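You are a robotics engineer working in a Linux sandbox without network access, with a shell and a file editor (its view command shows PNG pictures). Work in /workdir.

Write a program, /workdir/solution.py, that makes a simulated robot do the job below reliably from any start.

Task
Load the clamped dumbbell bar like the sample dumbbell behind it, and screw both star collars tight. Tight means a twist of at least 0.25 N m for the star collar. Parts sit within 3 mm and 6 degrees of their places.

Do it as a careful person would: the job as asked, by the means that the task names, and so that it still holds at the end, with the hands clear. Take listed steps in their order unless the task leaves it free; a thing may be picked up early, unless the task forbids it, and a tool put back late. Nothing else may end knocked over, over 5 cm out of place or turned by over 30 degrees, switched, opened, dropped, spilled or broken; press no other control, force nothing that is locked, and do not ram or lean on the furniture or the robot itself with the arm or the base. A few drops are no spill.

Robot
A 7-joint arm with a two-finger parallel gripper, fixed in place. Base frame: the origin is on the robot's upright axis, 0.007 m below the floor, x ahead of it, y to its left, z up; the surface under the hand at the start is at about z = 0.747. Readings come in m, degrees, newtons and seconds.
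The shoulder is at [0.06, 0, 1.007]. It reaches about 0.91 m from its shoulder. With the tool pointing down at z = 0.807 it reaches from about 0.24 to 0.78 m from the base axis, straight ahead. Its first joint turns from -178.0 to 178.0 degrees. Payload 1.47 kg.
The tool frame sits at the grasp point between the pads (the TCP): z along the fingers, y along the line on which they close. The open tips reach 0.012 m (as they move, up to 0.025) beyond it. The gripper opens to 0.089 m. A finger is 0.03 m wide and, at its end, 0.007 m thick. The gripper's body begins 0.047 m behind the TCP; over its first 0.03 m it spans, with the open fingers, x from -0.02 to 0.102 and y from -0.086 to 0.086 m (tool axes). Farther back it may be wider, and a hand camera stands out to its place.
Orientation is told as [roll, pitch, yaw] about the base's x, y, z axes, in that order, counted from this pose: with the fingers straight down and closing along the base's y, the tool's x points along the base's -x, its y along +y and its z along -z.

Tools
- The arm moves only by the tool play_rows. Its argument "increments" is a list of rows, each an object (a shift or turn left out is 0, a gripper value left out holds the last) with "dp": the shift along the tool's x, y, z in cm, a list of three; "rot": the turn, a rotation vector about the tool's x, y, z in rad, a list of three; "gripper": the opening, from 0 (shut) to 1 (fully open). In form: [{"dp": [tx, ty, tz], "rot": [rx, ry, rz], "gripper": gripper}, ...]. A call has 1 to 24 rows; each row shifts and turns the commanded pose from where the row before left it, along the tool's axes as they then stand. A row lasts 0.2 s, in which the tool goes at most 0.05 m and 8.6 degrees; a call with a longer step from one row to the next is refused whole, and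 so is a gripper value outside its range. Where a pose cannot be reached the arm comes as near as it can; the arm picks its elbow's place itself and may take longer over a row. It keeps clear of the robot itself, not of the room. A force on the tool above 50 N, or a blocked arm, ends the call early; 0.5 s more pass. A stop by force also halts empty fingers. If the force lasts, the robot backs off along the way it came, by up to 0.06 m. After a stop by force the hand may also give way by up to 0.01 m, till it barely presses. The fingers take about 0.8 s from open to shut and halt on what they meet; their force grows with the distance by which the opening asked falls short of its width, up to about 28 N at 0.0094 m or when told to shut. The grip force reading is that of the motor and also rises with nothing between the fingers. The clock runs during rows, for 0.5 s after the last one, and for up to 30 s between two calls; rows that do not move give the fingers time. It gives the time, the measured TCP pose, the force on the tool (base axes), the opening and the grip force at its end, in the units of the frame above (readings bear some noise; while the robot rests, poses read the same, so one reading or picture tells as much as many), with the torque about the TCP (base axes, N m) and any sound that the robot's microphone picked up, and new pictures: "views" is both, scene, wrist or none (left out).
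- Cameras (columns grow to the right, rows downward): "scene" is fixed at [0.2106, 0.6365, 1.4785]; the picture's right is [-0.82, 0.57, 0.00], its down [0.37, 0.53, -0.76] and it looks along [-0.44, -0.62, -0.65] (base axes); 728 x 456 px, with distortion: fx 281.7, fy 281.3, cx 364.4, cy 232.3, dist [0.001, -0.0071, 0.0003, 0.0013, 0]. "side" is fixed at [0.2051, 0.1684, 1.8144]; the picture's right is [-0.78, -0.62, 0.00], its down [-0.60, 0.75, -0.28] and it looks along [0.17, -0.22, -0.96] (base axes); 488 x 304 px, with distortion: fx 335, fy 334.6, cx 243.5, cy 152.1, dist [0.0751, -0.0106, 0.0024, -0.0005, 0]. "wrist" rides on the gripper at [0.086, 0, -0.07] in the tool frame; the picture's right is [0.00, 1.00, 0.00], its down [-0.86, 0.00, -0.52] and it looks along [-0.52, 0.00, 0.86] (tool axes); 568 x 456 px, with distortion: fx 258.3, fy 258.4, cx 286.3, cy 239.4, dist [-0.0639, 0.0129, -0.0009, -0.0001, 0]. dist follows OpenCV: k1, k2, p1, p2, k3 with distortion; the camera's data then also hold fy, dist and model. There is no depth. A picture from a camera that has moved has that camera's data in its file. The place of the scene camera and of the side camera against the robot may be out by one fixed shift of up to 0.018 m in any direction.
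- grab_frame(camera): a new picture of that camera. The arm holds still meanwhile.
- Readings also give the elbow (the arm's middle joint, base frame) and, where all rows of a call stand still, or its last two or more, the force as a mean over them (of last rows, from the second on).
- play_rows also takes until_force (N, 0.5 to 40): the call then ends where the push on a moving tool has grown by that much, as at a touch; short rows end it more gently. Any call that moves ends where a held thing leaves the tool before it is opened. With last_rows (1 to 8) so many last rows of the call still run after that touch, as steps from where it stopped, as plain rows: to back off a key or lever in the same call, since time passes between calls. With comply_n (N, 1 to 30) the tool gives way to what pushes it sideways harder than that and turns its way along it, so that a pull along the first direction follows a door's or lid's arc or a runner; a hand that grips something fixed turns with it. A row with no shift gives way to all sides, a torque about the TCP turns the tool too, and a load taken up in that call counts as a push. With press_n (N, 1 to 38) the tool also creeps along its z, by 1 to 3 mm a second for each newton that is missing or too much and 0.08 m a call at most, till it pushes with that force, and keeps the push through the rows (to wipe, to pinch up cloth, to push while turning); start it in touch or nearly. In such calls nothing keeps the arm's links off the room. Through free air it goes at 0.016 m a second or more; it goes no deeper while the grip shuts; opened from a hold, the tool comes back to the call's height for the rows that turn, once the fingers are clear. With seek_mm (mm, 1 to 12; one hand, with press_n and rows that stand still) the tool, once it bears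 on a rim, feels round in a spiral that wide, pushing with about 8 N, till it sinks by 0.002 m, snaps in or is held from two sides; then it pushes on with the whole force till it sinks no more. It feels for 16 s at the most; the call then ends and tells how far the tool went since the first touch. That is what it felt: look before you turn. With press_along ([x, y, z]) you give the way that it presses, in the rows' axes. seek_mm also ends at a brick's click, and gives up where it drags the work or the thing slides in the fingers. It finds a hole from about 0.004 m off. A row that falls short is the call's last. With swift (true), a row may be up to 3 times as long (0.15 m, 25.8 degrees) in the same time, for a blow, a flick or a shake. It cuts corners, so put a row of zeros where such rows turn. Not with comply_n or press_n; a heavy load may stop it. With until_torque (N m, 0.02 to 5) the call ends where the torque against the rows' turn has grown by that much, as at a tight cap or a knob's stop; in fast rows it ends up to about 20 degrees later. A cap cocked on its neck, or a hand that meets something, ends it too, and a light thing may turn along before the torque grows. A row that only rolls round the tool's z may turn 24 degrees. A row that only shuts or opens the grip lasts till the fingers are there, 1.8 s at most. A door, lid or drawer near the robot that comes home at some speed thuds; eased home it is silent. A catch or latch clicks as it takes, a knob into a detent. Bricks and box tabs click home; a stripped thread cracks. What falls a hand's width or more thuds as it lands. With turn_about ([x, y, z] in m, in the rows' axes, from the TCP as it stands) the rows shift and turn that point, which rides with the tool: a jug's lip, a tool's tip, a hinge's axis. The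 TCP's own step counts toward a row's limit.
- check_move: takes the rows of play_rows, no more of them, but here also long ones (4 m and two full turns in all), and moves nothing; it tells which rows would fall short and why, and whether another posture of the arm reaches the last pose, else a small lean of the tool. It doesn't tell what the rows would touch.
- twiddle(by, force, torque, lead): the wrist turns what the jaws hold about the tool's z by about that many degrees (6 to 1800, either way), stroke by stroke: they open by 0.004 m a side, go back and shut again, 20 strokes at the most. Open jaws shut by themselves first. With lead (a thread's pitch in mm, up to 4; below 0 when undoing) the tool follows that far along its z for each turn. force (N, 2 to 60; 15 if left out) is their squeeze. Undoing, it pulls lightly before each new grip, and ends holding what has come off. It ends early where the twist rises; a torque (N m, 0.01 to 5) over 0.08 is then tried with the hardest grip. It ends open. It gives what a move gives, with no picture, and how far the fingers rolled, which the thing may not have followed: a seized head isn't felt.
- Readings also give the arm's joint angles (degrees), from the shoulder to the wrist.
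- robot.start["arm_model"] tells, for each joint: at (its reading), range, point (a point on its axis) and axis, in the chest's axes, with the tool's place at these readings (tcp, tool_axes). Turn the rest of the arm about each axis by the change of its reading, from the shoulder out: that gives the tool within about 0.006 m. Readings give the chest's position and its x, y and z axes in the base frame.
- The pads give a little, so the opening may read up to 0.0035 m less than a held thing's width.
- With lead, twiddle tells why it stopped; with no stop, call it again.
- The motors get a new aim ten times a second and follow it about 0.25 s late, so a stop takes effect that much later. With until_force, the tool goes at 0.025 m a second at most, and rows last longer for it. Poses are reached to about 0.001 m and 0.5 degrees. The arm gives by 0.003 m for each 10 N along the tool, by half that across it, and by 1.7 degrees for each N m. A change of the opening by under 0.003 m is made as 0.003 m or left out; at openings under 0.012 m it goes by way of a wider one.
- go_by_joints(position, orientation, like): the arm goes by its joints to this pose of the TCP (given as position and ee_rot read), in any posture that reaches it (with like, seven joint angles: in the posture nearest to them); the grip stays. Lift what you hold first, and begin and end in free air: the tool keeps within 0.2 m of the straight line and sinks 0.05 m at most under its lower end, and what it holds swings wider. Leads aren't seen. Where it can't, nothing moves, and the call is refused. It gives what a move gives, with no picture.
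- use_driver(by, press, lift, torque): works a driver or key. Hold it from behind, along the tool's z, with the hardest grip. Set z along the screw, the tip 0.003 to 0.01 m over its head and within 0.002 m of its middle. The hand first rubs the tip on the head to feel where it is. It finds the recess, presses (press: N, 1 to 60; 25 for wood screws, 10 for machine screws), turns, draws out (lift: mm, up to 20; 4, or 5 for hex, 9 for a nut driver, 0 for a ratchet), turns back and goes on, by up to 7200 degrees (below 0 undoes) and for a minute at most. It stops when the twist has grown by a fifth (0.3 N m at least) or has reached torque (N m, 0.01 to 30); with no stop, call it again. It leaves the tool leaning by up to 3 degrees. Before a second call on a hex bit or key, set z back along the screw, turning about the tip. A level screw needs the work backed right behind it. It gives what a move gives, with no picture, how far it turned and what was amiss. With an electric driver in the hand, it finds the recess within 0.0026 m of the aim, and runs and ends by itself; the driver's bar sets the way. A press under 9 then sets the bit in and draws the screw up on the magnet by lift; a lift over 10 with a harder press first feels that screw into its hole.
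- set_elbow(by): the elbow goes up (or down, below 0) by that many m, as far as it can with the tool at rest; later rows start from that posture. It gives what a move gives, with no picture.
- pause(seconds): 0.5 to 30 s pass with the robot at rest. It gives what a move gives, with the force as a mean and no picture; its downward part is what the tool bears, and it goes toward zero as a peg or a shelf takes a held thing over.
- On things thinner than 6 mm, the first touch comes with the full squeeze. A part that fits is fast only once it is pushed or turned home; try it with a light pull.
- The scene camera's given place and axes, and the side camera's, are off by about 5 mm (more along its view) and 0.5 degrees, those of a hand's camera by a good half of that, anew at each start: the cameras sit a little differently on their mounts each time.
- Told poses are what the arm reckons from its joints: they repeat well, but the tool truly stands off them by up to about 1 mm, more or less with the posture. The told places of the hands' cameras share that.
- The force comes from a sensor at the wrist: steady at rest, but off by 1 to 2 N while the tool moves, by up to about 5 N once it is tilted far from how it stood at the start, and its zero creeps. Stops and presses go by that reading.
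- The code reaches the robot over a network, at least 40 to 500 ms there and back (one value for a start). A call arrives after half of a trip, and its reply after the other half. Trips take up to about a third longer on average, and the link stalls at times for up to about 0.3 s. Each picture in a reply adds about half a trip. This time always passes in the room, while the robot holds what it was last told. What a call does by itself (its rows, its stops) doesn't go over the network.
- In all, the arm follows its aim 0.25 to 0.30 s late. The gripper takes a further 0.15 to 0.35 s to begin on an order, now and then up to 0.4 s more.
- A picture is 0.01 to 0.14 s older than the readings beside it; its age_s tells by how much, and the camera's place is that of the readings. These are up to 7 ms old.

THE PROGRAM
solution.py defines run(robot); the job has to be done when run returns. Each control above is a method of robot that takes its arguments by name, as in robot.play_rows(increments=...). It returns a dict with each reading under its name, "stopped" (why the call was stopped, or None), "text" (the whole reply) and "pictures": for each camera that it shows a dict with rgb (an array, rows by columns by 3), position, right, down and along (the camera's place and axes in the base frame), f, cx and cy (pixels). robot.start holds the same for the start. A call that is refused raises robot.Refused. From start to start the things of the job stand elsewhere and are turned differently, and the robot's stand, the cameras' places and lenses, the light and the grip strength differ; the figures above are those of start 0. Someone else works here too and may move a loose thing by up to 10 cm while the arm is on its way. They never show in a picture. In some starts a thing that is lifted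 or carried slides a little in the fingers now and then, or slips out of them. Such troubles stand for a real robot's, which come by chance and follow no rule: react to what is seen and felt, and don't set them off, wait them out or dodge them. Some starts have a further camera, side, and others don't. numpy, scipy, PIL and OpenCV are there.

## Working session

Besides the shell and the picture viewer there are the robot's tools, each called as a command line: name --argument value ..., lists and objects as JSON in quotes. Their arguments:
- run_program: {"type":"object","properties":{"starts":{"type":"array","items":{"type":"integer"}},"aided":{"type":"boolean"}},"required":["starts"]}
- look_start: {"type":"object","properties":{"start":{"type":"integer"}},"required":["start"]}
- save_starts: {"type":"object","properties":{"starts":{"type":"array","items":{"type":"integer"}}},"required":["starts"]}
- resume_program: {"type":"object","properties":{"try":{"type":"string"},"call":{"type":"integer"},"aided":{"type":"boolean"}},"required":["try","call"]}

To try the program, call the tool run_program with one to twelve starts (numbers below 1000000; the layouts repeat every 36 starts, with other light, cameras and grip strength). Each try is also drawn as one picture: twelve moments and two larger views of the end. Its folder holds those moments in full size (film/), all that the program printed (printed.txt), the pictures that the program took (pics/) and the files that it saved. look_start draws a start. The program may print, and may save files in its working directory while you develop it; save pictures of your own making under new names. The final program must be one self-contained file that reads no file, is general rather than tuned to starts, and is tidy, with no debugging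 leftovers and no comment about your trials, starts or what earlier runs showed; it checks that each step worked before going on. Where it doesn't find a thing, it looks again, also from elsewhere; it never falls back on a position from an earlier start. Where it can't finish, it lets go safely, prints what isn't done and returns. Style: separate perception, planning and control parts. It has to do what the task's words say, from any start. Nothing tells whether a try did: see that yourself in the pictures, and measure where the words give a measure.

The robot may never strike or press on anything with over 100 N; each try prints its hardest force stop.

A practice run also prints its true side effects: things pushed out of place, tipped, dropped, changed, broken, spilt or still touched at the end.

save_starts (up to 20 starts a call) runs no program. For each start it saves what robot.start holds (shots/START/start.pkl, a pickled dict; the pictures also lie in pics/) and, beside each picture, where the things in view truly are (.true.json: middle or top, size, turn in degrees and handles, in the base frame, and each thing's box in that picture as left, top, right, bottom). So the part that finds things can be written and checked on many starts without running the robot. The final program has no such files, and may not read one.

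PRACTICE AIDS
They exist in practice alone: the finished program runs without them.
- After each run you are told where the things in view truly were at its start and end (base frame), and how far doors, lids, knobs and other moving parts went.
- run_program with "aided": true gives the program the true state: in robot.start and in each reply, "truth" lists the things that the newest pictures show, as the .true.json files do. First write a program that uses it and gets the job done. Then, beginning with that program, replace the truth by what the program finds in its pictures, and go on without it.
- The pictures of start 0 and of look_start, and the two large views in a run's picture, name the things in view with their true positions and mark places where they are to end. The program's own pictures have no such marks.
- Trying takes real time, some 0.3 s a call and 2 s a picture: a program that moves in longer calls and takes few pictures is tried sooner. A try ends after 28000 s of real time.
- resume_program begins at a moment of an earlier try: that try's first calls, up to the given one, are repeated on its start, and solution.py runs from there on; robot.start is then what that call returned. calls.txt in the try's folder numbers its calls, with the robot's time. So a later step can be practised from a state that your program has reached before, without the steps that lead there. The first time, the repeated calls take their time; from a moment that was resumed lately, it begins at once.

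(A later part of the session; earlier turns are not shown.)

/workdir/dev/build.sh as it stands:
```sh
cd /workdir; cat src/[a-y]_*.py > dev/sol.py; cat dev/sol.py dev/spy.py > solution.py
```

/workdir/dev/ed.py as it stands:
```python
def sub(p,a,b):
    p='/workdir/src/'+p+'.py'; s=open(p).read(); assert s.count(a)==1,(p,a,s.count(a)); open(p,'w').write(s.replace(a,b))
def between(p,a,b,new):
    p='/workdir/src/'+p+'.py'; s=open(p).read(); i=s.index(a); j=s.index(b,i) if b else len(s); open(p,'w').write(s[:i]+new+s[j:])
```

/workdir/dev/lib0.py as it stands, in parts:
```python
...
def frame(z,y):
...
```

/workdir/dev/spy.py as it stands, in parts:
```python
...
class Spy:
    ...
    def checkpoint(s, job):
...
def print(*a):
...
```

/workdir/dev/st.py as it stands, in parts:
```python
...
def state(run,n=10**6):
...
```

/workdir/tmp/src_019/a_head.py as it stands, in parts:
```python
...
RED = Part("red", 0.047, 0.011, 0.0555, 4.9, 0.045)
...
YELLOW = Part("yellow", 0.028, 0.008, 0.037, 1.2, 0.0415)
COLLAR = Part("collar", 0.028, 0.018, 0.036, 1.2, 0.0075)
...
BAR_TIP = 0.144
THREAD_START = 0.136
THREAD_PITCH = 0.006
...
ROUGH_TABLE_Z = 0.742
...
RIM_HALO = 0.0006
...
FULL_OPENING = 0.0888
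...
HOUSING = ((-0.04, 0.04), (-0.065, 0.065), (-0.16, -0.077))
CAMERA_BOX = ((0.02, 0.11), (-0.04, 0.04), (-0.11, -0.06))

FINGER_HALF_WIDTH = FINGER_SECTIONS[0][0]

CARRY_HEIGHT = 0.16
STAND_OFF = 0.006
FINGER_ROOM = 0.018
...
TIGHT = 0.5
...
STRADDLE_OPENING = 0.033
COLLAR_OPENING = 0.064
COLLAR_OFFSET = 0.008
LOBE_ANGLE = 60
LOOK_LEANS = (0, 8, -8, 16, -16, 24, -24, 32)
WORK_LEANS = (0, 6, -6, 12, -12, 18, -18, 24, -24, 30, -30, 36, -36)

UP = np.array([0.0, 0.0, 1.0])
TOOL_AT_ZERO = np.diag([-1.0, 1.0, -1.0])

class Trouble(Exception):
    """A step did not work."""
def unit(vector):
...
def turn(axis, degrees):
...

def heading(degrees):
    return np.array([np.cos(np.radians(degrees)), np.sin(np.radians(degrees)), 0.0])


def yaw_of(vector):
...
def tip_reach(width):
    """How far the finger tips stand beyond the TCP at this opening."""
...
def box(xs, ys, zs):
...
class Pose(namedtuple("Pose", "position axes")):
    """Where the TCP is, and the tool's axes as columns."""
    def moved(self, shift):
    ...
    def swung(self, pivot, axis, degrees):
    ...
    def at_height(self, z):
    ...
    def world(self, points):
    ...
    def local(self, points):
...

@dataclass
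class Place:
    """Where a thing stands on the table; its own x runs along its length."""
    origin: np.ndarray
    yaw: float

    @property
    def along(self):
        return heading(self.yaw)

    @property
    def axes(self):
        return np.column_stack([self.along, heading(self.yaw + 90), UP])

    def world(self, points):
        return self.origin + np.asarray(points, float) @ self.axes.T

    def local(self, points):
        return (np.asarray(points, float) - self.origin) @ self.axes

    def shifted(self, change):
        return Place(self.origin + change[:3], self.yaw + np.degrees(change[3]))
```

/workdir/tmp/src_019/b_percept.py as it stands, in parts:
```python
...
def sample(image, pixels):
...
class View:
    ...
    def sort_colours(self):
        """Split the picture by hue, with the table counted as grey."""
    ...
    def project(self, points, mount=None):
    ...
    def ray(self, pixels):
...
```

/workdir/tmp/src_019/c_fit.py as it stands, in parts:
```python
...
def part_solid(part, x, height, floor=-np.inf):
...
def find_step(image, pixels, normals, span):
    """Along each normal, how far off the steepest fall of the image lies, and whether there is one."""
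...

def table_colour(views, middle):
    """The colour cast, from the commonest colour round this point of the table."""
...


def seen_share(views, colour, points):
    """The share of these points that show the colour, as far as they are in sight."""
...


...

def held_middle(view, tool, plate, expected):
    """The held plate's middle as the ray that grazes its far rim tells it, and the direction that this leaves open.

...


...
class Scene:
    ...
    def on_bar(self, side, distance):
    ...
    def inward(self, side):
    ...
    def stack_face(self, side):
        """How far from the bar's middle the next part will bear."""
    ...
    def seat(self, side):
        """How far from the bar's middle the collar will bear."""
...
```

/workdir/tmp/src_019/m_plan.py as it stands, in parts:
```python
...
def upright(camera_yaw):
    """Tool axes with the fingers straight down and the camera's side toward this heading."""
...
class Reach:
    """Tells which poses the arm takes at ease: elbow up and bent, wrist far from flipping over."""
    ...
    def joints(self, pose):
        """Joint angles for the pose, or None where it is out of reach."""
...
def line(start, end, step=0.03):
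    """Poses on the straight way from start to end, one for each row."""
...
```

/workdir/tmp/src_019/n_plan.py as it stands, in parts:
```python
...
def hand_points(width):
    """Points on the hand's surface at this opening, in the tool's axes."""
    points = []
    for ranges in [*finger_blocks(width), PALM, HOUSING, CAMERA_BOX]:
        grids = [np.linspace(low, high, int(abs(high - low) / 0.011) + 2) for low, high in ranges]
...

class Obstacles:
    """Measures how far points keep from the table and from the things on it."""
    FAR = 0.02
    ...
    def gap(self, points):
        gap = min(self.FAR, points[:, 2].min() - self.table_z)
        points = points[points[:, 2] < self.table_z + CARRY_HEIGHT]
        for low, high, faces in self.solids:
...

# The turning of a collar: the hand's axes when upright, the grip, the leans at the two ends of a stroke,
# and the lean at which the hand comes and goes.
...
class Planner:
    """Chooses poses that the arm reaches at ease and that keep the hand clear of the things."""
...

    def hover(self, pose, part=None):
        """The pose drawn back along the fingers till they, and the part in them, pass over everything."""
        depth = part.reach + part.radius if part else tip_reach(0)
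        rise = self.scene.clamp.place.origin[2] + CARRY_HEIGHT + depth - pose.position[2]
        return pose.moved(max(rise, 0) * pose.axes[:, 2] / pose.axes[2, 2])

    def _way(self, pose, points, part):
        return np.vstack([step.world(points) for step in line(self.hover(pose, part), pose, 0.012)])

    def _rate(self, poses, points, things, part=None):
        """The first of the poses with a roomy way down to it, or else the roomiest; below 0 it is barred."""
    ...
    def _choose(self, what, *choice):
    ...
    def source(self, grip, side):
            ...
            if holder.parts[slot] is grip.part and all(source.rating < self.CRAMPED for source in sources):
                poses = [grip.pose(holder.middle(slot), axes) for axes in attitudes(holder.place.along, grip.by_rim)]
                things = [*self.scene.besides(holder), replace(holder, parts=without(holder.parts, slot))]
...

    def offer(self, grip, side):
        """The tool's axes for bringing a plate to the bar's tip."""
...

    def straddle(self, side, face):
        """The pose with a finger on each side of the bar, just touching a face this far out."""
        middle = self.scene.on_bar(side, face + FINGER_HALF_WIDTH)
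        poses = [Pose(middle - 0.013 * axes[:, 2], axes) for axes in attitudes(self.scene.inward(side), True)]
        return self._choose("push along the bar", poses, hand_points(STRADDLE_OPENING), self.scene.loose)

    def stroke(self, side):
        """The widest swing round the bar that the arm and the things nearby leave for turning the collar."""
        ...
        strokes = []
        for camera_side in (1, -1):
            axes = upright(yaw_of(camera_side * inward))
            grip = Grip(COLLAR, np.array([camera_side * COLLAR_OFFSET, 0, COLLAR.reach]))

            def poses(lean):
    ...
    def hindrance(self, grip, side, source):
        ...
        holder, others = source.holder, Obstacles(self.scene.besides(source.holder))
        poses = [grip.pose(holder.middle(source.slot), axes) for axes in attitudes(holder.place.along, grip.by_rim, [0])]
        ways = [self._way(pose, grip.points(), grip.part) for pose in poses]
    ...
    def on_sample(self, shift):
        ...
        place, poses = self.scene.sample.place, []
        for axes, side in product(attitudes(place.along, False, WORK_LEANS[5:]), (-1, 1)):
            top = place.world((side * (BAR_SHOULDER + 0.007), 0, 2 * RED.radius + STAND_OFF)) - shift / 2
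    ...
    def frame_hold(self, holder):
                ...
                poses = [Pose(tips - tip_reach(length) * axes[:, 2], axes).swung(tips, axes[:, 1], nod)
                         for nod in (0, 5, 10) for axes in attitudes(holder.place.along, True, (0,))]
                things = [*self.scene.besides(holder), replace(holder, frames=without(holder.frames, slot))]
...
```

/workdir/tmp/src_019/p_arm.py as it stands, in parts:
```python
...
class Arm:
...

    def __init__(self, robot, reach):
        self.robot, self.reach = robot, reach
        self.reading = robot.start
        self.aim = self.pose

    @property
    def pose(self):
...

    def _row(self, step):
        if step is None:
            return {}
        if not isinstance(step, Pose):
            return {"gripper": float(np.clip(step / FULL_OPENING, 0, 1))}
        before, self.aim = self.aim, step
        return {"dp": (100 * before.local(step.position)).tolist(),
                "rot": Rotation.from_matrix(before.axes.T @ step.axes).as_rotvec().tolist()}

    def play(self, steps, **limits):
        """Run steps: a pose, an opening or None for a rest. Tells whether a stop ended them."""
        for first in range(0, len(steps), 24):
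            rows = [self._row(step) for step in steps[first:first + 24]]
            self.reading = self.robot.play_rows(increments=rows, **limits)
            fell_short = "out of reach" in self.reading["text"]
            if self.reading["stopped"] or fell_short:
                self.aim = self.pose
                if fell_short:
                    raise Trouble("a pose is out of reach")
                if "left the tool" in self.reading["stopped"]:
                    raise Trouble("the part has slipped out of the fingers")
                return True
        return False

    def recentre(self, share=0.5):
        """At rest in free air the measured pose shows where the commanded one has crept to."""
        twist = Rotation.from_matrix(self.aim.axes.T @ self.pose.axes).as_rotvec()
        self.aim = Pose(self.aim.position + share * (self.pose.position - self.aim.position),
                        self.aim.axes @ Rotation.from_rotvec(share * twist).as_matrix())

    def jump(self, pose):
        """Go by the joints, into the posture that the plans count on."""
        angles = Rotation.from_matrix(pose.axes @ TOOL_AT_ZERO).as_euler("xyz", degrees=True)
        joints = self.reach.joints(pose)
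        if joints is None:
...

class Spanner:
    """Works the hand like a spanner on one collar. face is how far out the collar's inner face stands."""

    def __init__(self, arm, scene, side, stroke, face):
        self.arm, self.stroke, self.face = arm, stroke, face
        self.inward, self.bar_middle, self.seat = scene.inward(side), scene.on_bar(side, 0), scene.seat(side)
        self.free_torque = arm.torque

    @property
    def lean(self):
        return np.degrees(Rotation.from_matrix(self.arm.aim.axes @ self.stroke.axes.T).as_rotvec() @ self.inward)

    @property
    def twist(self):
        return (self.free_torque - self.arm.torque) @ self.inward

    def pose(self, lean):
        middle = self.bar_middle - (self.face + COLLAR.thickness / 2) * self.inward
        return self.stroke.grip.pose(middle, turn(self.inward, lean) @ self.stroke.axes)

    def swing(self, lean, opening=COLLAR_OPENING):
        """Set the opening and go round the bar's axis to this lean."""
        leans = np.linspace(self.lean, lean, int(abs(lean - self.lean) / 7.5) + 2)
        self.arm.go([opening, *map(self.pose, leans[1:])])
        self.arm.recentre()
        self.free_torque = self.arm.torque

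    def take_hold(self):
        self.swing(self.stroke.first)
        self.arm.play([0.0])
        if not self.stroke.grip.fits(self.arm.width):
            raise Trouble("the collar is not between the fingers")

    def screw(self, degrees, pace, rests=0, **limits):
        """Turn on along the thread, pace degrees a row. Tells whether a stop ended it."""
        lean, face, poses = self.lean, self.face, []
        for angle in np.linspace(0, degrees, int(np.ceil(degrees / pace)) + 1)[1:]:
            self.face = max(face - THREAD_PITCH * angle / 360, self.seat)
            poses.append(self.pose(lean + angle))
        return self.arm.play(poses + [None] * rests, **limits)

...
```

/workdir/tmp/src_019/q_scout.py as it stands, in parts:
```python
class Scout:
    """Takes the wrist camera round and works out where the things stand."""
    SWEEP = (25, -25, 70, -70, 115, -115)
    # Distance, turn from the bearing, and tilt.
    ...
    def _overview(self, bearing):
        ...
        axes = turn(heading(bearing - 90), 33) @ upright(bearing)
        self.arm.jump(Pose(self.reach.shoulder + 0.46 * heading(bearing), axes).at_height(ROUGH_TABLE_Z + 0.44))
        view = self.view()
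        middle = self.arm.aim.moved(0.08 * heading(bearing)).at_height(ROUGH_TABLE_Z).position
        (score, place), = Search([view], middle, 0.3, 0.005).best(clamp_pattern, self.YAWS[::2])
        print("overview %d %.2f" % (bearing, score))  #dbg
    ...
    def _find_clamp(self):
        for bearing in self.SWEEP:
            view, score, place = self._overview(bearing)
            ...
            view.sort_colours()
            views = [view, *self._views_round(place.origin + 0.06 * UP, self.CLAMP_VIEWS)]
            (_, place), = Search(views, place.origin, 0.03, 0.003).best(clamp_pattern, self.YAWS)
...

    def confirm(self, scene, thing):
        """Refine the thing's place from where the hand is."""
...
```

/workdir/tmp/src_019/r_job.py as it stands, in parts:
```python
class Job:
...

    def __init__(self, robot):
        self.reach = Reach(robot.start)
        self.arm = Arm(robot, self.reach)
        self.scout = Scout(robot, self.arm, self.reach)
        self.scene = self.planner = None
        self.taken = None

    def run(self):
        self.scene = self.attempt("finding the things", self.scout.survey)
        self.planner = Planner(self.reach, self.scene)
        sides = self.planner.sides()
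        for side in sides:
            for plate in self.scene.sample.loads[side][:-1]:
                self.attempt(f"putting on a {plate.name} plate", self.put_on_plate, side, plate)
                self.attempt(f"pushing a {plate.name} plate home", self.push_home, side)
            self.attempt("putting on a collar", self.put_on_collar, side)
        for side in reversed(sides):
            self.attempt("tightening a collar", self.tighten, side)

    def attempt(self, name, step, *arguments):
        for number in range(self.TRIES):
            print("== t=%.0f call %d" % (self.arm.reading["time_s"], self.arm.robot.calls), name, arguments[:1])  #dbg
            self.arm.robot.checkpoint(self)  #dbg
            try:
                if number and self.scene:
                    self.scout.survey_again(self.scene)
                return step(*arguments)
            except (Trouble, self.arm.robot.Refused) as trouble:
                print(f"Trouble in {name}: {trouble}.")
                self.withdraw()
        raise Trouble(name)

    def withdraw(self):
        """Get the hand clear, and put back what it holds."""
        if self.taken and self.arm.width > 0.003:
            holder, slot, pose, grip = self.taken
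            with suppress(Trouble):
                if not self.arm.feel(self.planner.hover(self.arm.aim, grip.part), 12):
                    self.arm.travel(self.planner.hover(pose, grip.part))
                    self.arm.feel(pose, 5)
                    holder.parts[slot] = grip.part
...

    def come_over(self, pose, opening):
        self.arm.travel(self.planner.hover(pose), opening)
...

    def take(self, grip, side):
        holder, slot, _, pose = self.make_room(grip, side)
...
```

```bash
cd /workdir && cat > tmp/ed2.py <<'E'
from ed import *
sub('a_head','CAMERA_BOX = ((0.02, 0.11), (-0.04, 0.04), (-0.11, -0.06))\n','CAMERA_BOX = ((0.02, 0.11), (-0.04, 0.04), (-0.11, -0.06))\nWRIST = ((-0.045, 0.045), (-0.045, 0.045), (-0.30, -0.16))\n')
sub('a_head','WORK_LEANS = (0, 6, -6, 12, -12, 18, -18, 24, -24, 30, -30, 36, -36)\n','''WORK_LEANS = sorted(range(-36, 37, 6), key=abs)
ALL_LEANS = sorted(range(-180, 180, 10), key=abs)
SLANTS = (55, 45, 65, 35)
''')
sub('a_head','UP = np.array([0.0, 0.0, 1.0])\n','X, Y, Z = np.eye(3)\nUP = Z\n')
sub('a_head','''def heading(degrees):''','''def frame(first, second):
    """Axes, as columns, of which one runs along first and the next as near as may be along second."""
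    third = unit(np.cross(first, second))
    return np.column_stack([first, np.cross(third, first), third])


def heading(degrees):''')
sub('n_plan','PALM, HOUSING, CAMERA_BOX]','PALM, HOUSING, CAMERA_BOX, WRIST]')
sub('n_plan','"""Measures how far points keep from the table and from the things on it."""','"""Measures how far points keep from the things; below 0 they cut into one, or into the table."""')
sub('n_plan','''        gap = min(self.FAR, points[:, 2].min() - self.table_z)
''','''        gap = self.FAR if points[:, 2].min() > self.table_z else -self.FAR
''')
between('n_plan','@dataclass\nclass Grip','# The turning of a collar','''@dataclass
class Grip:
    """A part in the jaws: its middle and the way it goes onto the bar, in the tool's axes, and the jaws' width."""
    part: Part
    middle: np.ndarray
    axis: np.ndarray
    width: float

    @property
    def by_faces(self):
        return self.axis[1] != 0

    @property
    def opening(self):
        return min(self.width + 0.010, FULL_OPENING)

    def fits(self, width):
        return abs(width - self.width) < 0.0042

    def guesses(self):
        """Where the part's middle may be, the likeliest first."""
        _, down, aside = 0.004 * frame(self.axis, Z).T
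        steps = sorted(product((0, 1, -1, 2, -2, 3), (0, 1, -1)), key=lambda step: np.abs(step) @ (1, 1.5))
        return [self.middle + deeper * down + across * aside for deeper, across in steps]

    def pose(self, middle, axes):
        return Pose(middle - axes @ self.middle, axes)

    def points(self):
        """The hand and the nearer half of the part, which clears the way for the other half."""
        corners = part_solid(self.part, 0, 0).corners
        held = Pose(self.middle, frame(self.axis, Z)).world(corners[corners[:, 1] < 0.001])
        return np.vstack([hand_points(self.opening), held])


def square_grips(part):
    """A standing plate is taken by its faces, and a standing collar by its lobes, with the camera to either side."""
    if part is COLLAR:
        return [Grip(part, COLLAR_OFFSET * axis + part.reach * Z, axis, COLLAR_WIDTH) for axis in (X, -X)]
    return [Grip(part, part.reach * Z, Y, part.thickness)]


def slant_grip(part, slant):
    """A lying part is taken by its rim with the fingers' corners; short of its middle if it is too wide there."""
    up, _, forward = turn(Y, 90 - slant).T
    width = COLLAR_WIDTH if part is COLLAR else min(2 * part.radius, FULL_OPENING - 0.004)
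    depth, slope = part.thickness / 2 - 0.001, np.tan(np.radians(slant))
    ahead = depth * (1 / slope - slope) / 2
    if 2 * part.radius > FULL_OPENING:
        ahead = np.sqrt(part.radius ** 2 - width ** 2 / 4) + 2 * depth / slope
    corner = tip_reach(width) * Z - FINGER_HALF_WIDTH * X
    return Grip(part, corner + depth * up + ahead * forward, -up, width)


def without(parts, slot):
    return [None if index == slot else part for index, part in enumerate(parts)]


def attitudes(axis, tool_axis, leans=WORK_LEANS, signs=(1, -1)):
    """Tool axes that lay a direction of the tool along an axis, and lean round that from the steepest."""
    return [turn(axis, lean) @ frame(sign * axis, 1e-6 * X - UP) @ frame(tool_axis, Z).T
            for lean in leans for sign in signs]


''')
between('n_plan','    def hover(self','    def _way','''    def hover(self, pose, part=None):
        """The pose drawn back along the fingers till they, and the part in them, pass over everything."""
        excess = np.degrees(np.arccos(min(-pose.axes[2, 2], 1))) - max(WORK_LEANS)
        if excess > 0:
            pose = pose.swung(pose.position, np.cross(UP, pose.axes[:, 2]), excess)
        depth = part.reach + part.radius if part else tip_reach(0)
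        rise = self.scene.clamp.place.origin[2] + CARRY_HEIGHT + depth - pose.position[2]
        return pose.moved(max(rise, 0) * pose.axes[:, 2] / pose.axes[2, 2])

''')
sub('n_plan','attitudes(holder.place.along, grip.by_rim)]','attitudes(holder.place.along, grip.axis)]')
sub('n_plan','attitudes(holder.place.along, grip.by_rim, [0])]','attitudes(holder.place.along, grip.axis, [0])]')
between('n_plan','    def offer(self','    def straddle','''    def rescue(self, stray, side):
        """The grip, and the pose, with which a fallen part can be taken up and brought to this end."""
        options = []
        for grip in square_grips(stray.part) + [slant_grip(stray.part, slant) for slant in SLANTS]:
            poses = [grip.pose(stray.middle, axes) for axes in attitudes(stray.axis, grip.axis, ALL_LEANS)
                     if axes[2, 2] < -0.4]
            rating, pose = self._rate(poses, hand_points(grip.opening), self.scene.things, stray.part)
            with suppress(Trouble):
                self.stroke(side, [grip]) if stray.part is COLLAR else self.offer(grip, side)
                options.append((rating, grip, pose))
                if rating > 2 * self.CRAMPED:
                    break
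        rating, grip, pose = max(options, key=lambda option: option[0], default=(-1, None, None))
        if rating < -0.1:
            raise Trouble(f"there is no room to take up the fallen {stray.part.name} part")
        return grip, pose

    def offer(self, grip, side):
        """The tool's axes for bringing a plate to the bar's tip."""
        middle = self.scene.on_bar(side, BAR_TIP + STAND_OFF + grip.part.thickness / 2)
        signs = (1, -1) if grip.by_faces else (1,)
        poses = [grip.pose(middle, axes) for axes in attitudes(self.scene.inward(side), grip.axis, signs=signs)]
        return self._choose("put a plate on the bar", poses, grip.points(), self.scene.loose, grip.part).axes

''')
sub('n_plan','attitudes(self.scene.inward(side), True)]','attitudes(self.scene.inward(side), X)]')
sub('n_plan','    def stroke(self, side):','    def stroke(self, side, grips):')
sub('n_plan','''        for camera_side in (1, -1):
            axes = upright(yaw_of(camera_side * inward))
            grip = Grip(COLLAR, np.array([camera_side * COLLAR_OFFSET, 0, COLLAR.reach]))
''','''        for grip in grips:
            axes, = attitudes(inward, grip.axis, [0], [1])
''')
sub('n_plan','attitudes(place.along, False, WORK_LEANS[5:])','attitudes(place.along, Y, WORK_LEANS[5:])')
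sub('n_plan','attitudes(holder.place.along, True, (0,))','attitudes(holder.place.along, X, [0])')
sub('a_head','COLLAR_OPENING = 0.064\n','COLLAR_WIDTH = 0.053\nCOLLAR_OPENING = 0.064\n')
E
dev/py tmp/ed2.py && sh dev/build.sh && cat > tmp/e4.py <<'E'
from st import *
import time
reach,scene,cal=state('runs/019_start73',164); pl=Planner(reach,scene); scene.clamp.loads[-1].pop()
Stray=namedtuple('Stray','part middle axis'); z=scene.clamp.place.origin[2]
def go(st,side):
    t=time.time(); g,p=pl.rescue(st,side); print(g,'\n',p.position,p.axes[:,2],reach.joints(p).round(),time.time()-t)
    a=pl.offer(g,side); print(' offer',a[:,2],reach.joints(g.pose(scene.on_bar(side,0.15),a)).round())
go(Stray(YELLOW,np.array([0.506,-0.176,z+0.004]),UP),-1)
reach,scene,cal=state('runs/019_start80',47); pl=Planner(reach,scene);z=scene.clamp.place.origin[2]
go(Stray(RED,np.array([0.47,0.341,0.78]),heading(104)),1)
go(Stray(RED,np.array([0.46,0.39,z+0.0055]),UP),1)
E
dev/py tmp/e4.py
```

```text
Grip(part=Part(name='yellow', radius=0.028, thickness=0.008, stand=0.037, weight=1.2, reach=0.0415), middle=array([-0.012,  0.   ,  0.02 ]), axis=array([-0.574, -0.   ,  0.819]), width=0.056) 
 [ 0.505 -0.177  0.772] [ 0.497  0.287 -0.819] [ -28.   18.    0.  134.   77.   30. -128.] 2.0207459926605225
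 offer [ 0.12   0.81  -0.574] [-40.  33.   0. 103.  44.  84.  37.]
Grip(part=Part(name='red', radius=0.047, thickness=0.011, stand=0.0555, weight=4.9, reach=0.045), middle=array([0.004, 0.   , 0.033]), axis=array([-0.819, -0.   ,  0.574]), width=0.0848) 
 [0.461 0.355 0.809] [ 0.277 -0.522 -0.807] [ 54.  36.   0.  96. -35.  69. -28.] 0.3925502300262451
 offer [ 0.22  -0.537 -0.815] [ 53.  33.   0.  92. -31.  77. -36.]
Grip(part=Part(name='red', radius=0.047, thickness=0.011, stand=0.0555, weight=4.9, reach=0.045), middle=array([0.004, 0.   , 0.033]), axis=array([-0.819, -0.   ,  0.574]), width=0.0848) 
 [0.441 0.412 0.754] [ 0.527 -0.628 -0.574] [ 65.  54.   0.  82. -49.  80. 140.] 0.4673922061920166
 offer [ 0.22  -0.537 -0.815] [ 53.  33.   0.  92. -31.  77. -36.]
```

```bash
cd /workdir && cat > tmp/ed3.py <<'E'
from ed import *
between('p_arm','    def __init__(self, robot, reach):','    @property\n    def pose','''    def __init__(self, robot, reach):
        self.robot, self.reach = robot, reach
        self.reading = robot.start
        self.aim, self.holding = self.pose, False

''')
between('p_arm','    def _row(self','    def recentre','''    def _row(self, step):
        if step is None:
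            return {}
        if not isinstance(step, Pose):
            self.holding = False
            return {"gripper": float(np.clip(step / FULL_OPENING, 0, 1))}
        before, self.aim = self.aim, step
        return {"dp": (100 * before.local(step.position)).tolist(),
                "rot": Rotation.from_matrix(before.axes.T @ step.axes).as_rotvec().tolist()}

    def play(self, steps, **limits):
        """Run steps: a pose, an opening or None for a rest. Tells whether a stop ended them."""
        for first in range(0, len(steps), 24):
            rows = [self._row(step) for step in steps[first:first + 24]]
            self.reading = self.robot.play_rows(increments=rows, **limits)
            stop, fell_short = self.reading["stopped"] or "", "out of reach" in self.reading["text"]
            if stop or fell_short:
                self.aim = self.pose
            if self.holding and ("left the tool" in stop or self.width < 0.003):
                self.holding = False
                raise Trouble("the part has slipped out of the fingers")
            if fell_short:
                raise Trouble("a pose is out of reach")
            if stop:
                return True
        return False

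    def grasp(self, grip):
        self.play([0.0])
        if not grip.fits(self.width):
            raise Trouble(f"the fingers closed to {1000 * self.width:.0f} mm")
        self.holding = True

''')
between('p_arm','class Spanner:',None,'''class Spanner:
    """Works the hand like a spanner on one collar. face is how far out the collar's inner face stands."""

    def __init__(self, arm, scene, side, stroke, face):
        self.arm, self.stroke, self.face = arm, stroke, face
        self.inward, self.bar_middle, self.seat = scene.inward(side), scene.on_bar(side, 0), scene.seat(side)
        self.free_torques = {}

    @property
    def lean(self):
        return np.degrees(Rotation.from_matrix(self.arm.aim.axes @ self.stroke.axes.T).as_rotvec() @ self.inward)

    @property
    def twist(self):
        return self.free_torque(self.lean) - self.arm.torque @ self.inward

    def free_torque(self, lean):
        """What the sensor shows at this lean when nothing resists."""
        return np.interp(lean, *zip(*sorted(self.free_torques.items())))

    def pose(self, lean):
        middle = self.bar_middle - (self.face + COLLAR.thickness / 2) * self.inward
        return self.stroke.grip.pose(middle, turn(self.inward, lean) @ self.stroke.axes)

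    def swing(self, lean, opening=COLLAR_OPENING):
        """Set the opening and go freely round the bar's axis to this lean."""
        leans = np.linspace(self.lean, lean, int(abs(lean - self.lean) / 7.5) + 2)
        self.arm.go([opening, None, *map(self.pose, leans[1:])])
        self.arm.recentre()
        self.free_torques[lean] = self.arm.torque @ self.inward

    def screw(self, degrees, pace, limit=None):
        """Turn on along the thread, pace degrees a row. Tells whether the twist grew by the limit."""
        lean, face, poses = self.lean, self.face, []
        for angle in np.linspace(0, degrees, int(np.ceil(degrees / pace)) + 1)[1:]:
            self.face = max(face - THREAD_PITCH * angle / 360, self.seat)
            poses.append(self.pose(lean + angle))
        if limit is None:
            return self.arm.play(poses + [None, None])
        drift = max(self.free_torque(lean) - self.free_torque(lean + degrees), 0) * min(24 / len(poses), 1)
        stopped = self.arm.play(poses, until_torque=limit + drift)
        self.face = max(face - THREAD_PITCH * (self.lean - lean) / 360, self.seat)
        return stopped or self.twist > limit

    def full_stroke(self):
        """Take hold anew and turn; slowly when the seat is near. Tells whether the collar resisted."""
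        self.swing(self.stroke.first)
        self.arm.grasp(self.stroke.grip)
        pace, limit = (5, 0.45) if self.face - self.seat > 0.002 else (1.25, 0.3)
        return self.screw(self.stroke.last - self.stroke.first, pace, limit)

    def nip_up(self):
        """Turn on in small steps. Tells whether the collar has stood the full twist three times."""
        firm = 0
        for _ in range(16):
            self.screw(0.5, 0.5)
            print("    twist %.2f w=%.1f" % (self.twist, 1000 * self.arm.width))  #dbg
            firm += self.twist > TIGHT
            if firm == 3:
                return True
        return False

    def catch_thread(self):
        """Turn the collar into the thread and try it with a pull, which takes it off the bar if it has not caught."""
        for _ in range(3):
            if self.lean < self.stroke.last - 4:
                self.screw(self.stroke.last - self.lean, 4, 0.5)
        relaxed = self.arm.aim
        self.arm.play([None])
        caught = self.arm.feel(relaxed.moved(-0.013 * self.inward), 8, 0.001)
        print("  pull", caught, np.round(1000 * (self.arm.pose.position - relaxed.position) @ self.inward, 1))  #dbg
        if caught:
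            self.arm.play([relaxed, None])
        return caught
''')
between('c_fit','def held_middle(','@dataclass\nclass Scene','''def rim_offset(view, tool, plate, middle):
    """How far a held plate's far rim stands out from where it should, and the way that is, in the tool's axes."""
    camera = tool.local(view.pose()[0]) * (1, 0, 1)
    back, radius = camera - middle, plate.radius + RIM_HALO
    spoke = turn(-Y, np.degrees(np.arccos(radius / np.linalg.norm(back)))) @ unit(back)
    rim, hub = view.project(tool.world([[middle + radius * spoke], [middle]]))
    offset, found = find_step(view.tint[plate.name], rim, unit(rim - hub), 16)
    spoke = np.cross(Y, unit(view.ray(rim + found * offset * unit(rim - hub))[0] @ tool.axes * (1, 0, 1)))
    return back @ spoke - radius, spoke


''')
sub('q_scout','''        self.arm.jump(Pose(self.reach.shoulder + 0.46 * heading(bearing), axes).at_height(ROUGH_TABLE_Z + 0.44))
        view = self.view()
        middle = self.arm.aim.moved(0.08 * heading(bearing)).at_height(ROUGH_TABLE_Z).position
''','''        pose = Pose(self.reach.shoulder + 0.46 * heading(bearing), axes).at_height(ROUGH_TABLE_Z + 0.44)
        try:
            self.arm.jump(pose)
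        except self.robot.Refused:
            self.arm.travel(pose)
        view = self.view()
        middle = pose.moved(0.08 * heading(bearing)).at_height(ROUGH_TABLE_Z).position
        self.calibration.table_colour = table_colour(view, middle)
        view.sort_colours()
''')
between('q_scout','        for bearing in self.SWEEP:','            views = [view, *self._views_round','''        own = self.reach.bearing(self.arm.aim.position)
        for bearing in sorted(self.SWEEP, key=lambda bearing: abs(bearing - 0.7 * own)):
            view, score, place = self._overview(bearing)
            if score > 0.3 and abs(self.reach.bearing(place.origin) - bearing) > 5:
                view, score, place = self._overview(self.reach.bearing(place.origin))
            if score < 0.36:
                continue
            self.calibration.mount = np.zeros(6)
''')
sub('q_scout','SWEEP = (25, -25, 70, -70, 115, -115)','SWEEP = range(-120, 121, 30)')
between('c_fit','def table_colour(','def seen_share','''def table_colour(view, middle):
    """The colour cast, from the commonest colour round this point of the table."""
    steps = np.linspace(-0.2, 0.2, 30)
    pixels = view.project(middle + box(steps, steps, (0,)))
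    columns, rows = pixels[sample(view.clear, pixels) > 0.99].astype(int).T
    colours = view.rgb[rows, columns] + 1
    return np.median(colours / colours.mean(1, keepdims=True), axis=0).clip(0.8, 1.2)


''')
between('r_job','    def __init__(self, robot):','    def come_over','''    def __init__(self, robot):
        self.reach = Reach(robot.start)
        self.arm = Arm(robot, self.reach)
        self.scout = Scout(robot, self.arm, self.reach)
        self.scene = self.planner = None
        # Of the part that is on its way: where it was last, how it was taken, and whether it is on the bar.
        self.last_place, self.taken, self.hung = None, None, False

    def run(self):
        self.scene = self.attempt("finding the things", self.scout.survey)
        self.planner = Planner(self.reach, self.scene)
        sides = self.planner.sides()
        for side in sides:
            for part in self.scene.sample.loads[side]:
                self.attempt(f"putting on a {part.name} part", self.put_on, side, part)
        for side in reversed(sides):
            self.attempt("tightening a collar", self.tighten, side)

    def attempt(self, name, step, *arguments):
        for number in range(self.TRIES):
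            print("== t=%.0f call %d" % (self.arm.reading["time_s"], self.arm.robot.calls), name, arguments[:1])  #dbg
            self.arm.robot.checkpoint(self)  #dbg
            try:
                if number and self.scene:
                    self.scout.survey_again(self.scene)
                return step(*arguments)
            except (Trouble, self.arm.robot.Refused) as trouble:
                print(f"Trouble in {name}: {trouble}.")
                self.withdraw()
        raise Trouble(name)

    def withdraw(self):
        """Put back what the hand holds, and get it clear."""
        if self.arm.holding and self.taken and not self.hung:
            grip, pose = self.taken
            with suppress(Trouble):
                if not self.arm.feel(self.planner.hover(self.arm.aim, grip.part), 12):
                    self.arm.travel(self.planner.hover(pose, grip.part))
                    self.arm.feel(pose, 5, 0.003)
        if self.taken:
            self.last_place, self.taken = self.arm.pose.position, None
        if self.scene:
            with suppress(Trouble):
                self.let_go(self.arm.width + 0.006)

    def let_go(self, opening):
        self.arm.play([opening])
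        self.arm.move(self.planner.hover(self.arm.aim))

''')
between('r_job','    def take(self, grip, side):',None,'''    def find_in_holder(self, grip, side):
        """The pose for taking a part out of its slot, after a last look from right above."""
        holder, slot, _, pose = self.make_room(grip, side)
        self.come_over(pose, grip.opening)
        before = holder.place
        self.scout.confirm(self.scene, holder)
        pose = grip.pose(holder.middle(slot), turn(UP, holder.place.yaw - before.yaw) @ pose.axes)
        holder.parts[slot] = None
        return pose

    def take(self, grip, side):
        """Grasp a part in its slot, or wherever an earlier try has left it. Returns the grip on it."""
        if self.last_place is None:
            pose = self.find_in_holder(grip, side)
        else:
            grip, pose = self.planner.rescue(self.scout.find_stray(self.scene, grip.part, self.last_place), side)
        self.last_place = pose.world(grip.middle)
        self.come_over(pose, grip.opening)
        self.come_down(pose)
        self.arm.play([None])
        self.arm.grasp(grip)
        self.taken = grip, pose
        return grip

    def on_bar(self, side, grip, axes, face):
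        """The pose that holds the part on the bar's axis with its inner face this far out."""
        return grip.pose(self.scene.on_bar(side, face + grip.part.thickness / 2), axes)

    def carry_to_tip(self, side, grip, axes):
        way_up = line(self.arm.aim, self.planner.hover(self.arm.aim, grip.part), 0.006)
        self.arm.go(way_up[:5] + line(way_up[4], way_up[-1]))
        print("  took w=%.1f" % (1000 * self.arm.width), self.arm.force)  #dbg
        pose = self.on_bar(side, grip, axes, BAR_TIP + STAND_OFF)
        self.arm.travel(self.planner.hover(pose, grip.part))
        self.come_down(pose)
        self.arm.play(REST)
        self.arm.recentre(1)

    def ease_on(self, side, grip, axes, goal):
        """Push the part on gently, giving way where the bar leads it. Tells how far out its inner face ends."""
        face = BAR_TIP + 0.003
        self.arm.play([self.on_bar(side, grip, axes, face), None])
        for _ in range(10):
            way = [face]
            while way[-1] > goal:
                way.append(max(way[-1] - (0.001 if way[-1] > THREAD_START - 0.003 else 0.003), goal))
            try:
                stopped = self.arm.play([self.on_bar(side, grip, axes, step) for step in way],
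                                        until_force=3 + grip.part.weight)
            finally:
                face = self.along_bar(side, self.arm.pose.world(grip.middle)) - grip.part.thickness / 2
                self.hung = face < BAR_TIP - 0.002
            print("  reached %.1f of %.1f" % (1000 * face, 1000 * goal), np.round(1000 * grip.middle, 1), np.round(self.arm.force @ self.scene.clamp.place.axes, 1))  #dbg
            if not stopped or not self.hung or not goal + 0.001 < face < way[0] - 0.0003:
                break
            grip.middle = self.arm.pose.local(self.scene.on_bar(side, face + grip.part.thickness / 2))
        return face

    def slip_on(self, side, grip, goal, enough):
        """Feel round for the hole till the part's inner face gets in far enough. Tells how far out it ends."""
        axes = self.arm.aim.axes
        for grip.middle in grip.guesses():
            face = self.ease_on(side, grip, axes, goal)
            if face < enough:
                return face
            self.arm.play([self.on_bar(side, grip, axes, BAR_TIP + 0.003), None])
            self.hung = False
        raise Trouble("the part does not go onto the bar")

    def hang_plate(self, side, plate):
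        grip = self.take(*square_grips(plate), side)
        if grip.by_faces:
            at_first, _ = self.scout.rim_offset(grip)
        self.carry_to_tip(side, grip, self.planner.offer(grip, side))
        if grip.by_faces:
            by_now, spoke = self.scout.rim_offset(grip)
            print("  held %.2f %.2f" % (1000 * at_first, 1000 * by_now))  #dbg
            at_first = at_first if abs(at_first) < 0.002 else 0.0
            grip.middle = grip.middle + np.clip((by_now - at_first) / spoke[2], 0, 0.015) * Z
        self.slip_on(side, grip, self.scene.stack_face(side) + FINGER_ROOM, BAR_TIP - 0.013)
        self.let_go(grip.width + 0.006)

    def start_collar(self, side):
        grip = self.take(self.planner.stroke(side, square_grips(COLLAR)).grip, side)
        stroke = self.planner.stroke(side, [grip])
        self.carry_to_tip(side, grip, turn(self.scene.inward(side), stroke.rest) @ stroke.axes)
        for _ in range(self.TRIES):
            spanner = Spanner(self.arm, self.scene, side, stroke, BAR_TIP + STAND_OFF)
            spanner.swing(stroke.last, None)
            spanner.swing(stroke.first, None)
            spanner.face = self.slip_on(side, grip, THREAD_START - 0.005, THREAD_START + 0.003) - 0.001
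            self.hung = spanner.catch_thread()
            if self.hung:
                spanner.swing(stroke.rest)
                return self.let_go(COLLAR_OPENING)
        raise Trouble("the thread does not catch")

    def touch_stack(self, side, force):
        """Push along the bar from beyond its tip. Tells how far out the outermost part's outer face stands."""
        start, inward = THREAD_START + COLLAR.thickness + STAND_OFF, self.scene.inward(side)
        pose = self.planner.straddle(side, start)
        self.come_over(pose, STRADDLE_OPENING)
        self.come_down(pose)
        self.arm.play([None])
        self.arm.feel(pose.moved((start - self.scene.stack_face(side) + 0.012) * inward), force, 0.0025)
        face = self.along_bar(side, self.arm.pose.position) - FINGER_HALF_WIDTH
        self.arm.play(line(self.arm.aim, self.arm.aim.moved(-STAND_OFF * inward)) + [None])
        self.arm.move(self.planner.hover(self.arm.aim))
        return face

    def put_on(self, side, part):
        """Put a plate on and push it home, or start a collar on its thread."""
        if not self.hung:
            self.start_collar(side) if part is COLLAR else self.hang_plate(side, part)
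        self.last_place, self.taken = self.scene.on_bar(side, BAR_TIP), None
        short = self.touch_stack(side, 5 if part is COLLAR else 10) - part.thickness - self.scene.stack_face(side)
        print("  short %.1f" % (1000 * short))  #dbg
        self.hung = short > -0.004
        if not self.hung:
            raise Trouble("the part is not on the bar")
        if short > 0.0025 and part is not COLLAR:
            raise Trouble(f"the plate stops {1000 * short:.0f} mm short of its place")
        self.scene.clamp.loads[side].append(part)
        self.last_place, self.hung = None, False

    def tighten(self, side):
        stroke = self.planner.stroke(side, square_grips(COLLAR))
        spanner = Spanner(self.arm, self.scene, side, stroke, self.touch_stack(side, 5) - COLLAR.thickness)
        turns = 1.2 * (spanner.face - spanner.seat) / THREAD_PITCH + 0.5
        self.come_over(spanner.pose(stroke.rest), COLLAR_OPENING)
        self.come_down(spanner.pose(stroke.rest))
        spanner.swing(stroke.last)
        tight = False
        for _ in range(int(360 * turns / (stroke.last - stroke.first))):
            tight = spanner.full_stroke() and spanner.nip_up()
            print("  stroke w=%.1f lean %.0f left %.1f twist %.2f" % (1000 * self.arm.width, spanner.lean, 1000 * (spanner.face - spanner.seat), spanner.twist), np.round(self.arm.force @ self.scene.clamp.place.axes, 1), self.arm.reading["joint angles"][2])  #dbg
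            if tight:
                break
        spanner.swing(stroke.rest)
        self.let_go(COLLAR_OPENING)
        if not tight:
            raise Trouble("the collar is not tight yet")
        short = self.touch_stack(side, 5) - self.scene.stack_face(side)
        print("  short %.1f" % (1000 * short))  #dbg
        if abs(short) > 0.003:
            raise Trouble(f"the collar binds {1000 * short:.0f} mm off its place")
''')
sub('q_scout','''    def confirm(self''','''    def rim_offset(self, grip):
        return rim_offset(self.view(), self.arm.pose, grip.part, grip.middle)

    def confirm(self''')
E
dev/py tmp/ed3.py && python dev/resume.py runs/019_start73 172 'side=-1; scene.clamp.loads[side].pop(); z=scene.clamp.place.origin[2]
Stray=namedtuple("Stray","part middle axis"); st=Stray(YELLOW,np.array([0.506,-0.176,z+0.004]),UP)
scout.find_stray=lambda *a: st
g,p=planner.rescue(st,side)
job.come_over(p,g.opening); job.come_down(p.moved(0.003*UP)); arm.play(REST); arm.feel(p.moved(-0.012*UP),3,0.0005)
print("> corner z",1000*(arm.pose.world(tip_reach(arm.width)*Z-0.015*X)[2]-z),arm.width,p.axes[:,2]); scout.view()
arm.move(planner.hover(p))
job.last_place=st.middle
c=job.slip_on
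def slip(*a): scout.view(); return c(*a)
job.slip_on=slip
job.TRIES=1
try: job.attempt("y",job.put_on,side,YELLOW)
except Trouble: pass
'
```

```text
(no output)
```

resume_program --try "019_start73" --call 172 --aided true

```text
start 73: the program ran to its end; ended at 429 s after 31 calls; force stops 0; side effects: none; picture: runs/020_start73/film.png
truly, at the start (base frame, m): red weight plate middle [0.438, 0.145, 0.8], turned -18.0 degrees; red weight plate middle [0.478, 0.271, 0.8], turned -18.0 degrees; blue weight plate middle [0.411, 0.061, 0.789], turned -18.0 degrees; blue weight plate middle [0.464, 0.229, 0.789], turned -18.0 degrees; yellow weight plate middle [0.424, 0.103, 0.781], turned -18.0 degrees; red weight plate middle [0.335, -0.092, 0.8], turned 20.0 degrees; red weight plate middle [0.381, -0.216, 0.8], turned 20.0 degrees; blue weight plate middle [0.32, -0.051, 0.789], turned 20.0 degrees; blue weight plate middle [0.365, -0.175, 0.789], turned 20.0 degrees; yellow weight plate middle [0.396, -0.257, 0.781], turned 20.0 degrees; star collar middle [0.451, 0.187, 0.78], turned -107.0 degrees; star collar middle [0.35, -0.133, 0.78], turned -68.0 degrees; slotted plate holder middle [0.444, 0.166, 0.757], turned -108.0 degrees
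truly, at the end (base frame, m): red weight plate middle [0.522, -0.065, 0.838], turned 172.0 degrees; red weight plate middle [0.521, -0.076, 0.838], turned 172.0 degrees; blue weight plate middle [0.518, -0.095, 0.838], turned 172.0 degrees; blue weight plate middle [0.519, -0.086, 0.838], turned 172.0 degrees; yellow weight plate middle [0.516, -0.103, 0.838], turned 172.0 degrees; red weight plate middle [0.335, -0.092, 0.8], turned 20.0 degrees; red weight plate middle [0.381, -0.216, 0.8], turned 21.0 degrees; blue weight plate middle [0.32, -0.051, 0.789], turned 20.0 degrees; blue weight plate middle [0.365, -0.175, 0.789], turned 20.0 degrees; yellow weight plate middle [0.396, -0.257, 0.781], turned 20.0 degrees; star collar middle [0.451, 0.187, 0.78], turned -108.0 degrees; star collar middle [0.35, -0.133, 0.78], turned -73.0 degrees; sample dumbbell middle [0.623, -0.12, 0.791], turned -107.0 degrees; slotted plate holder middle [0.358, -0.154, 0.757], turned -70.0 degrees; slotted plate holder middle [0.444, 0.166, 0.757], turned -108.0 degrees; sample sign middle [0.864, -0.148, 0.825], turned -100.0 degrees
> corner z -0.21510390022205783 0.0661 [ 0.4967  0.2868 -0.8192]
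```

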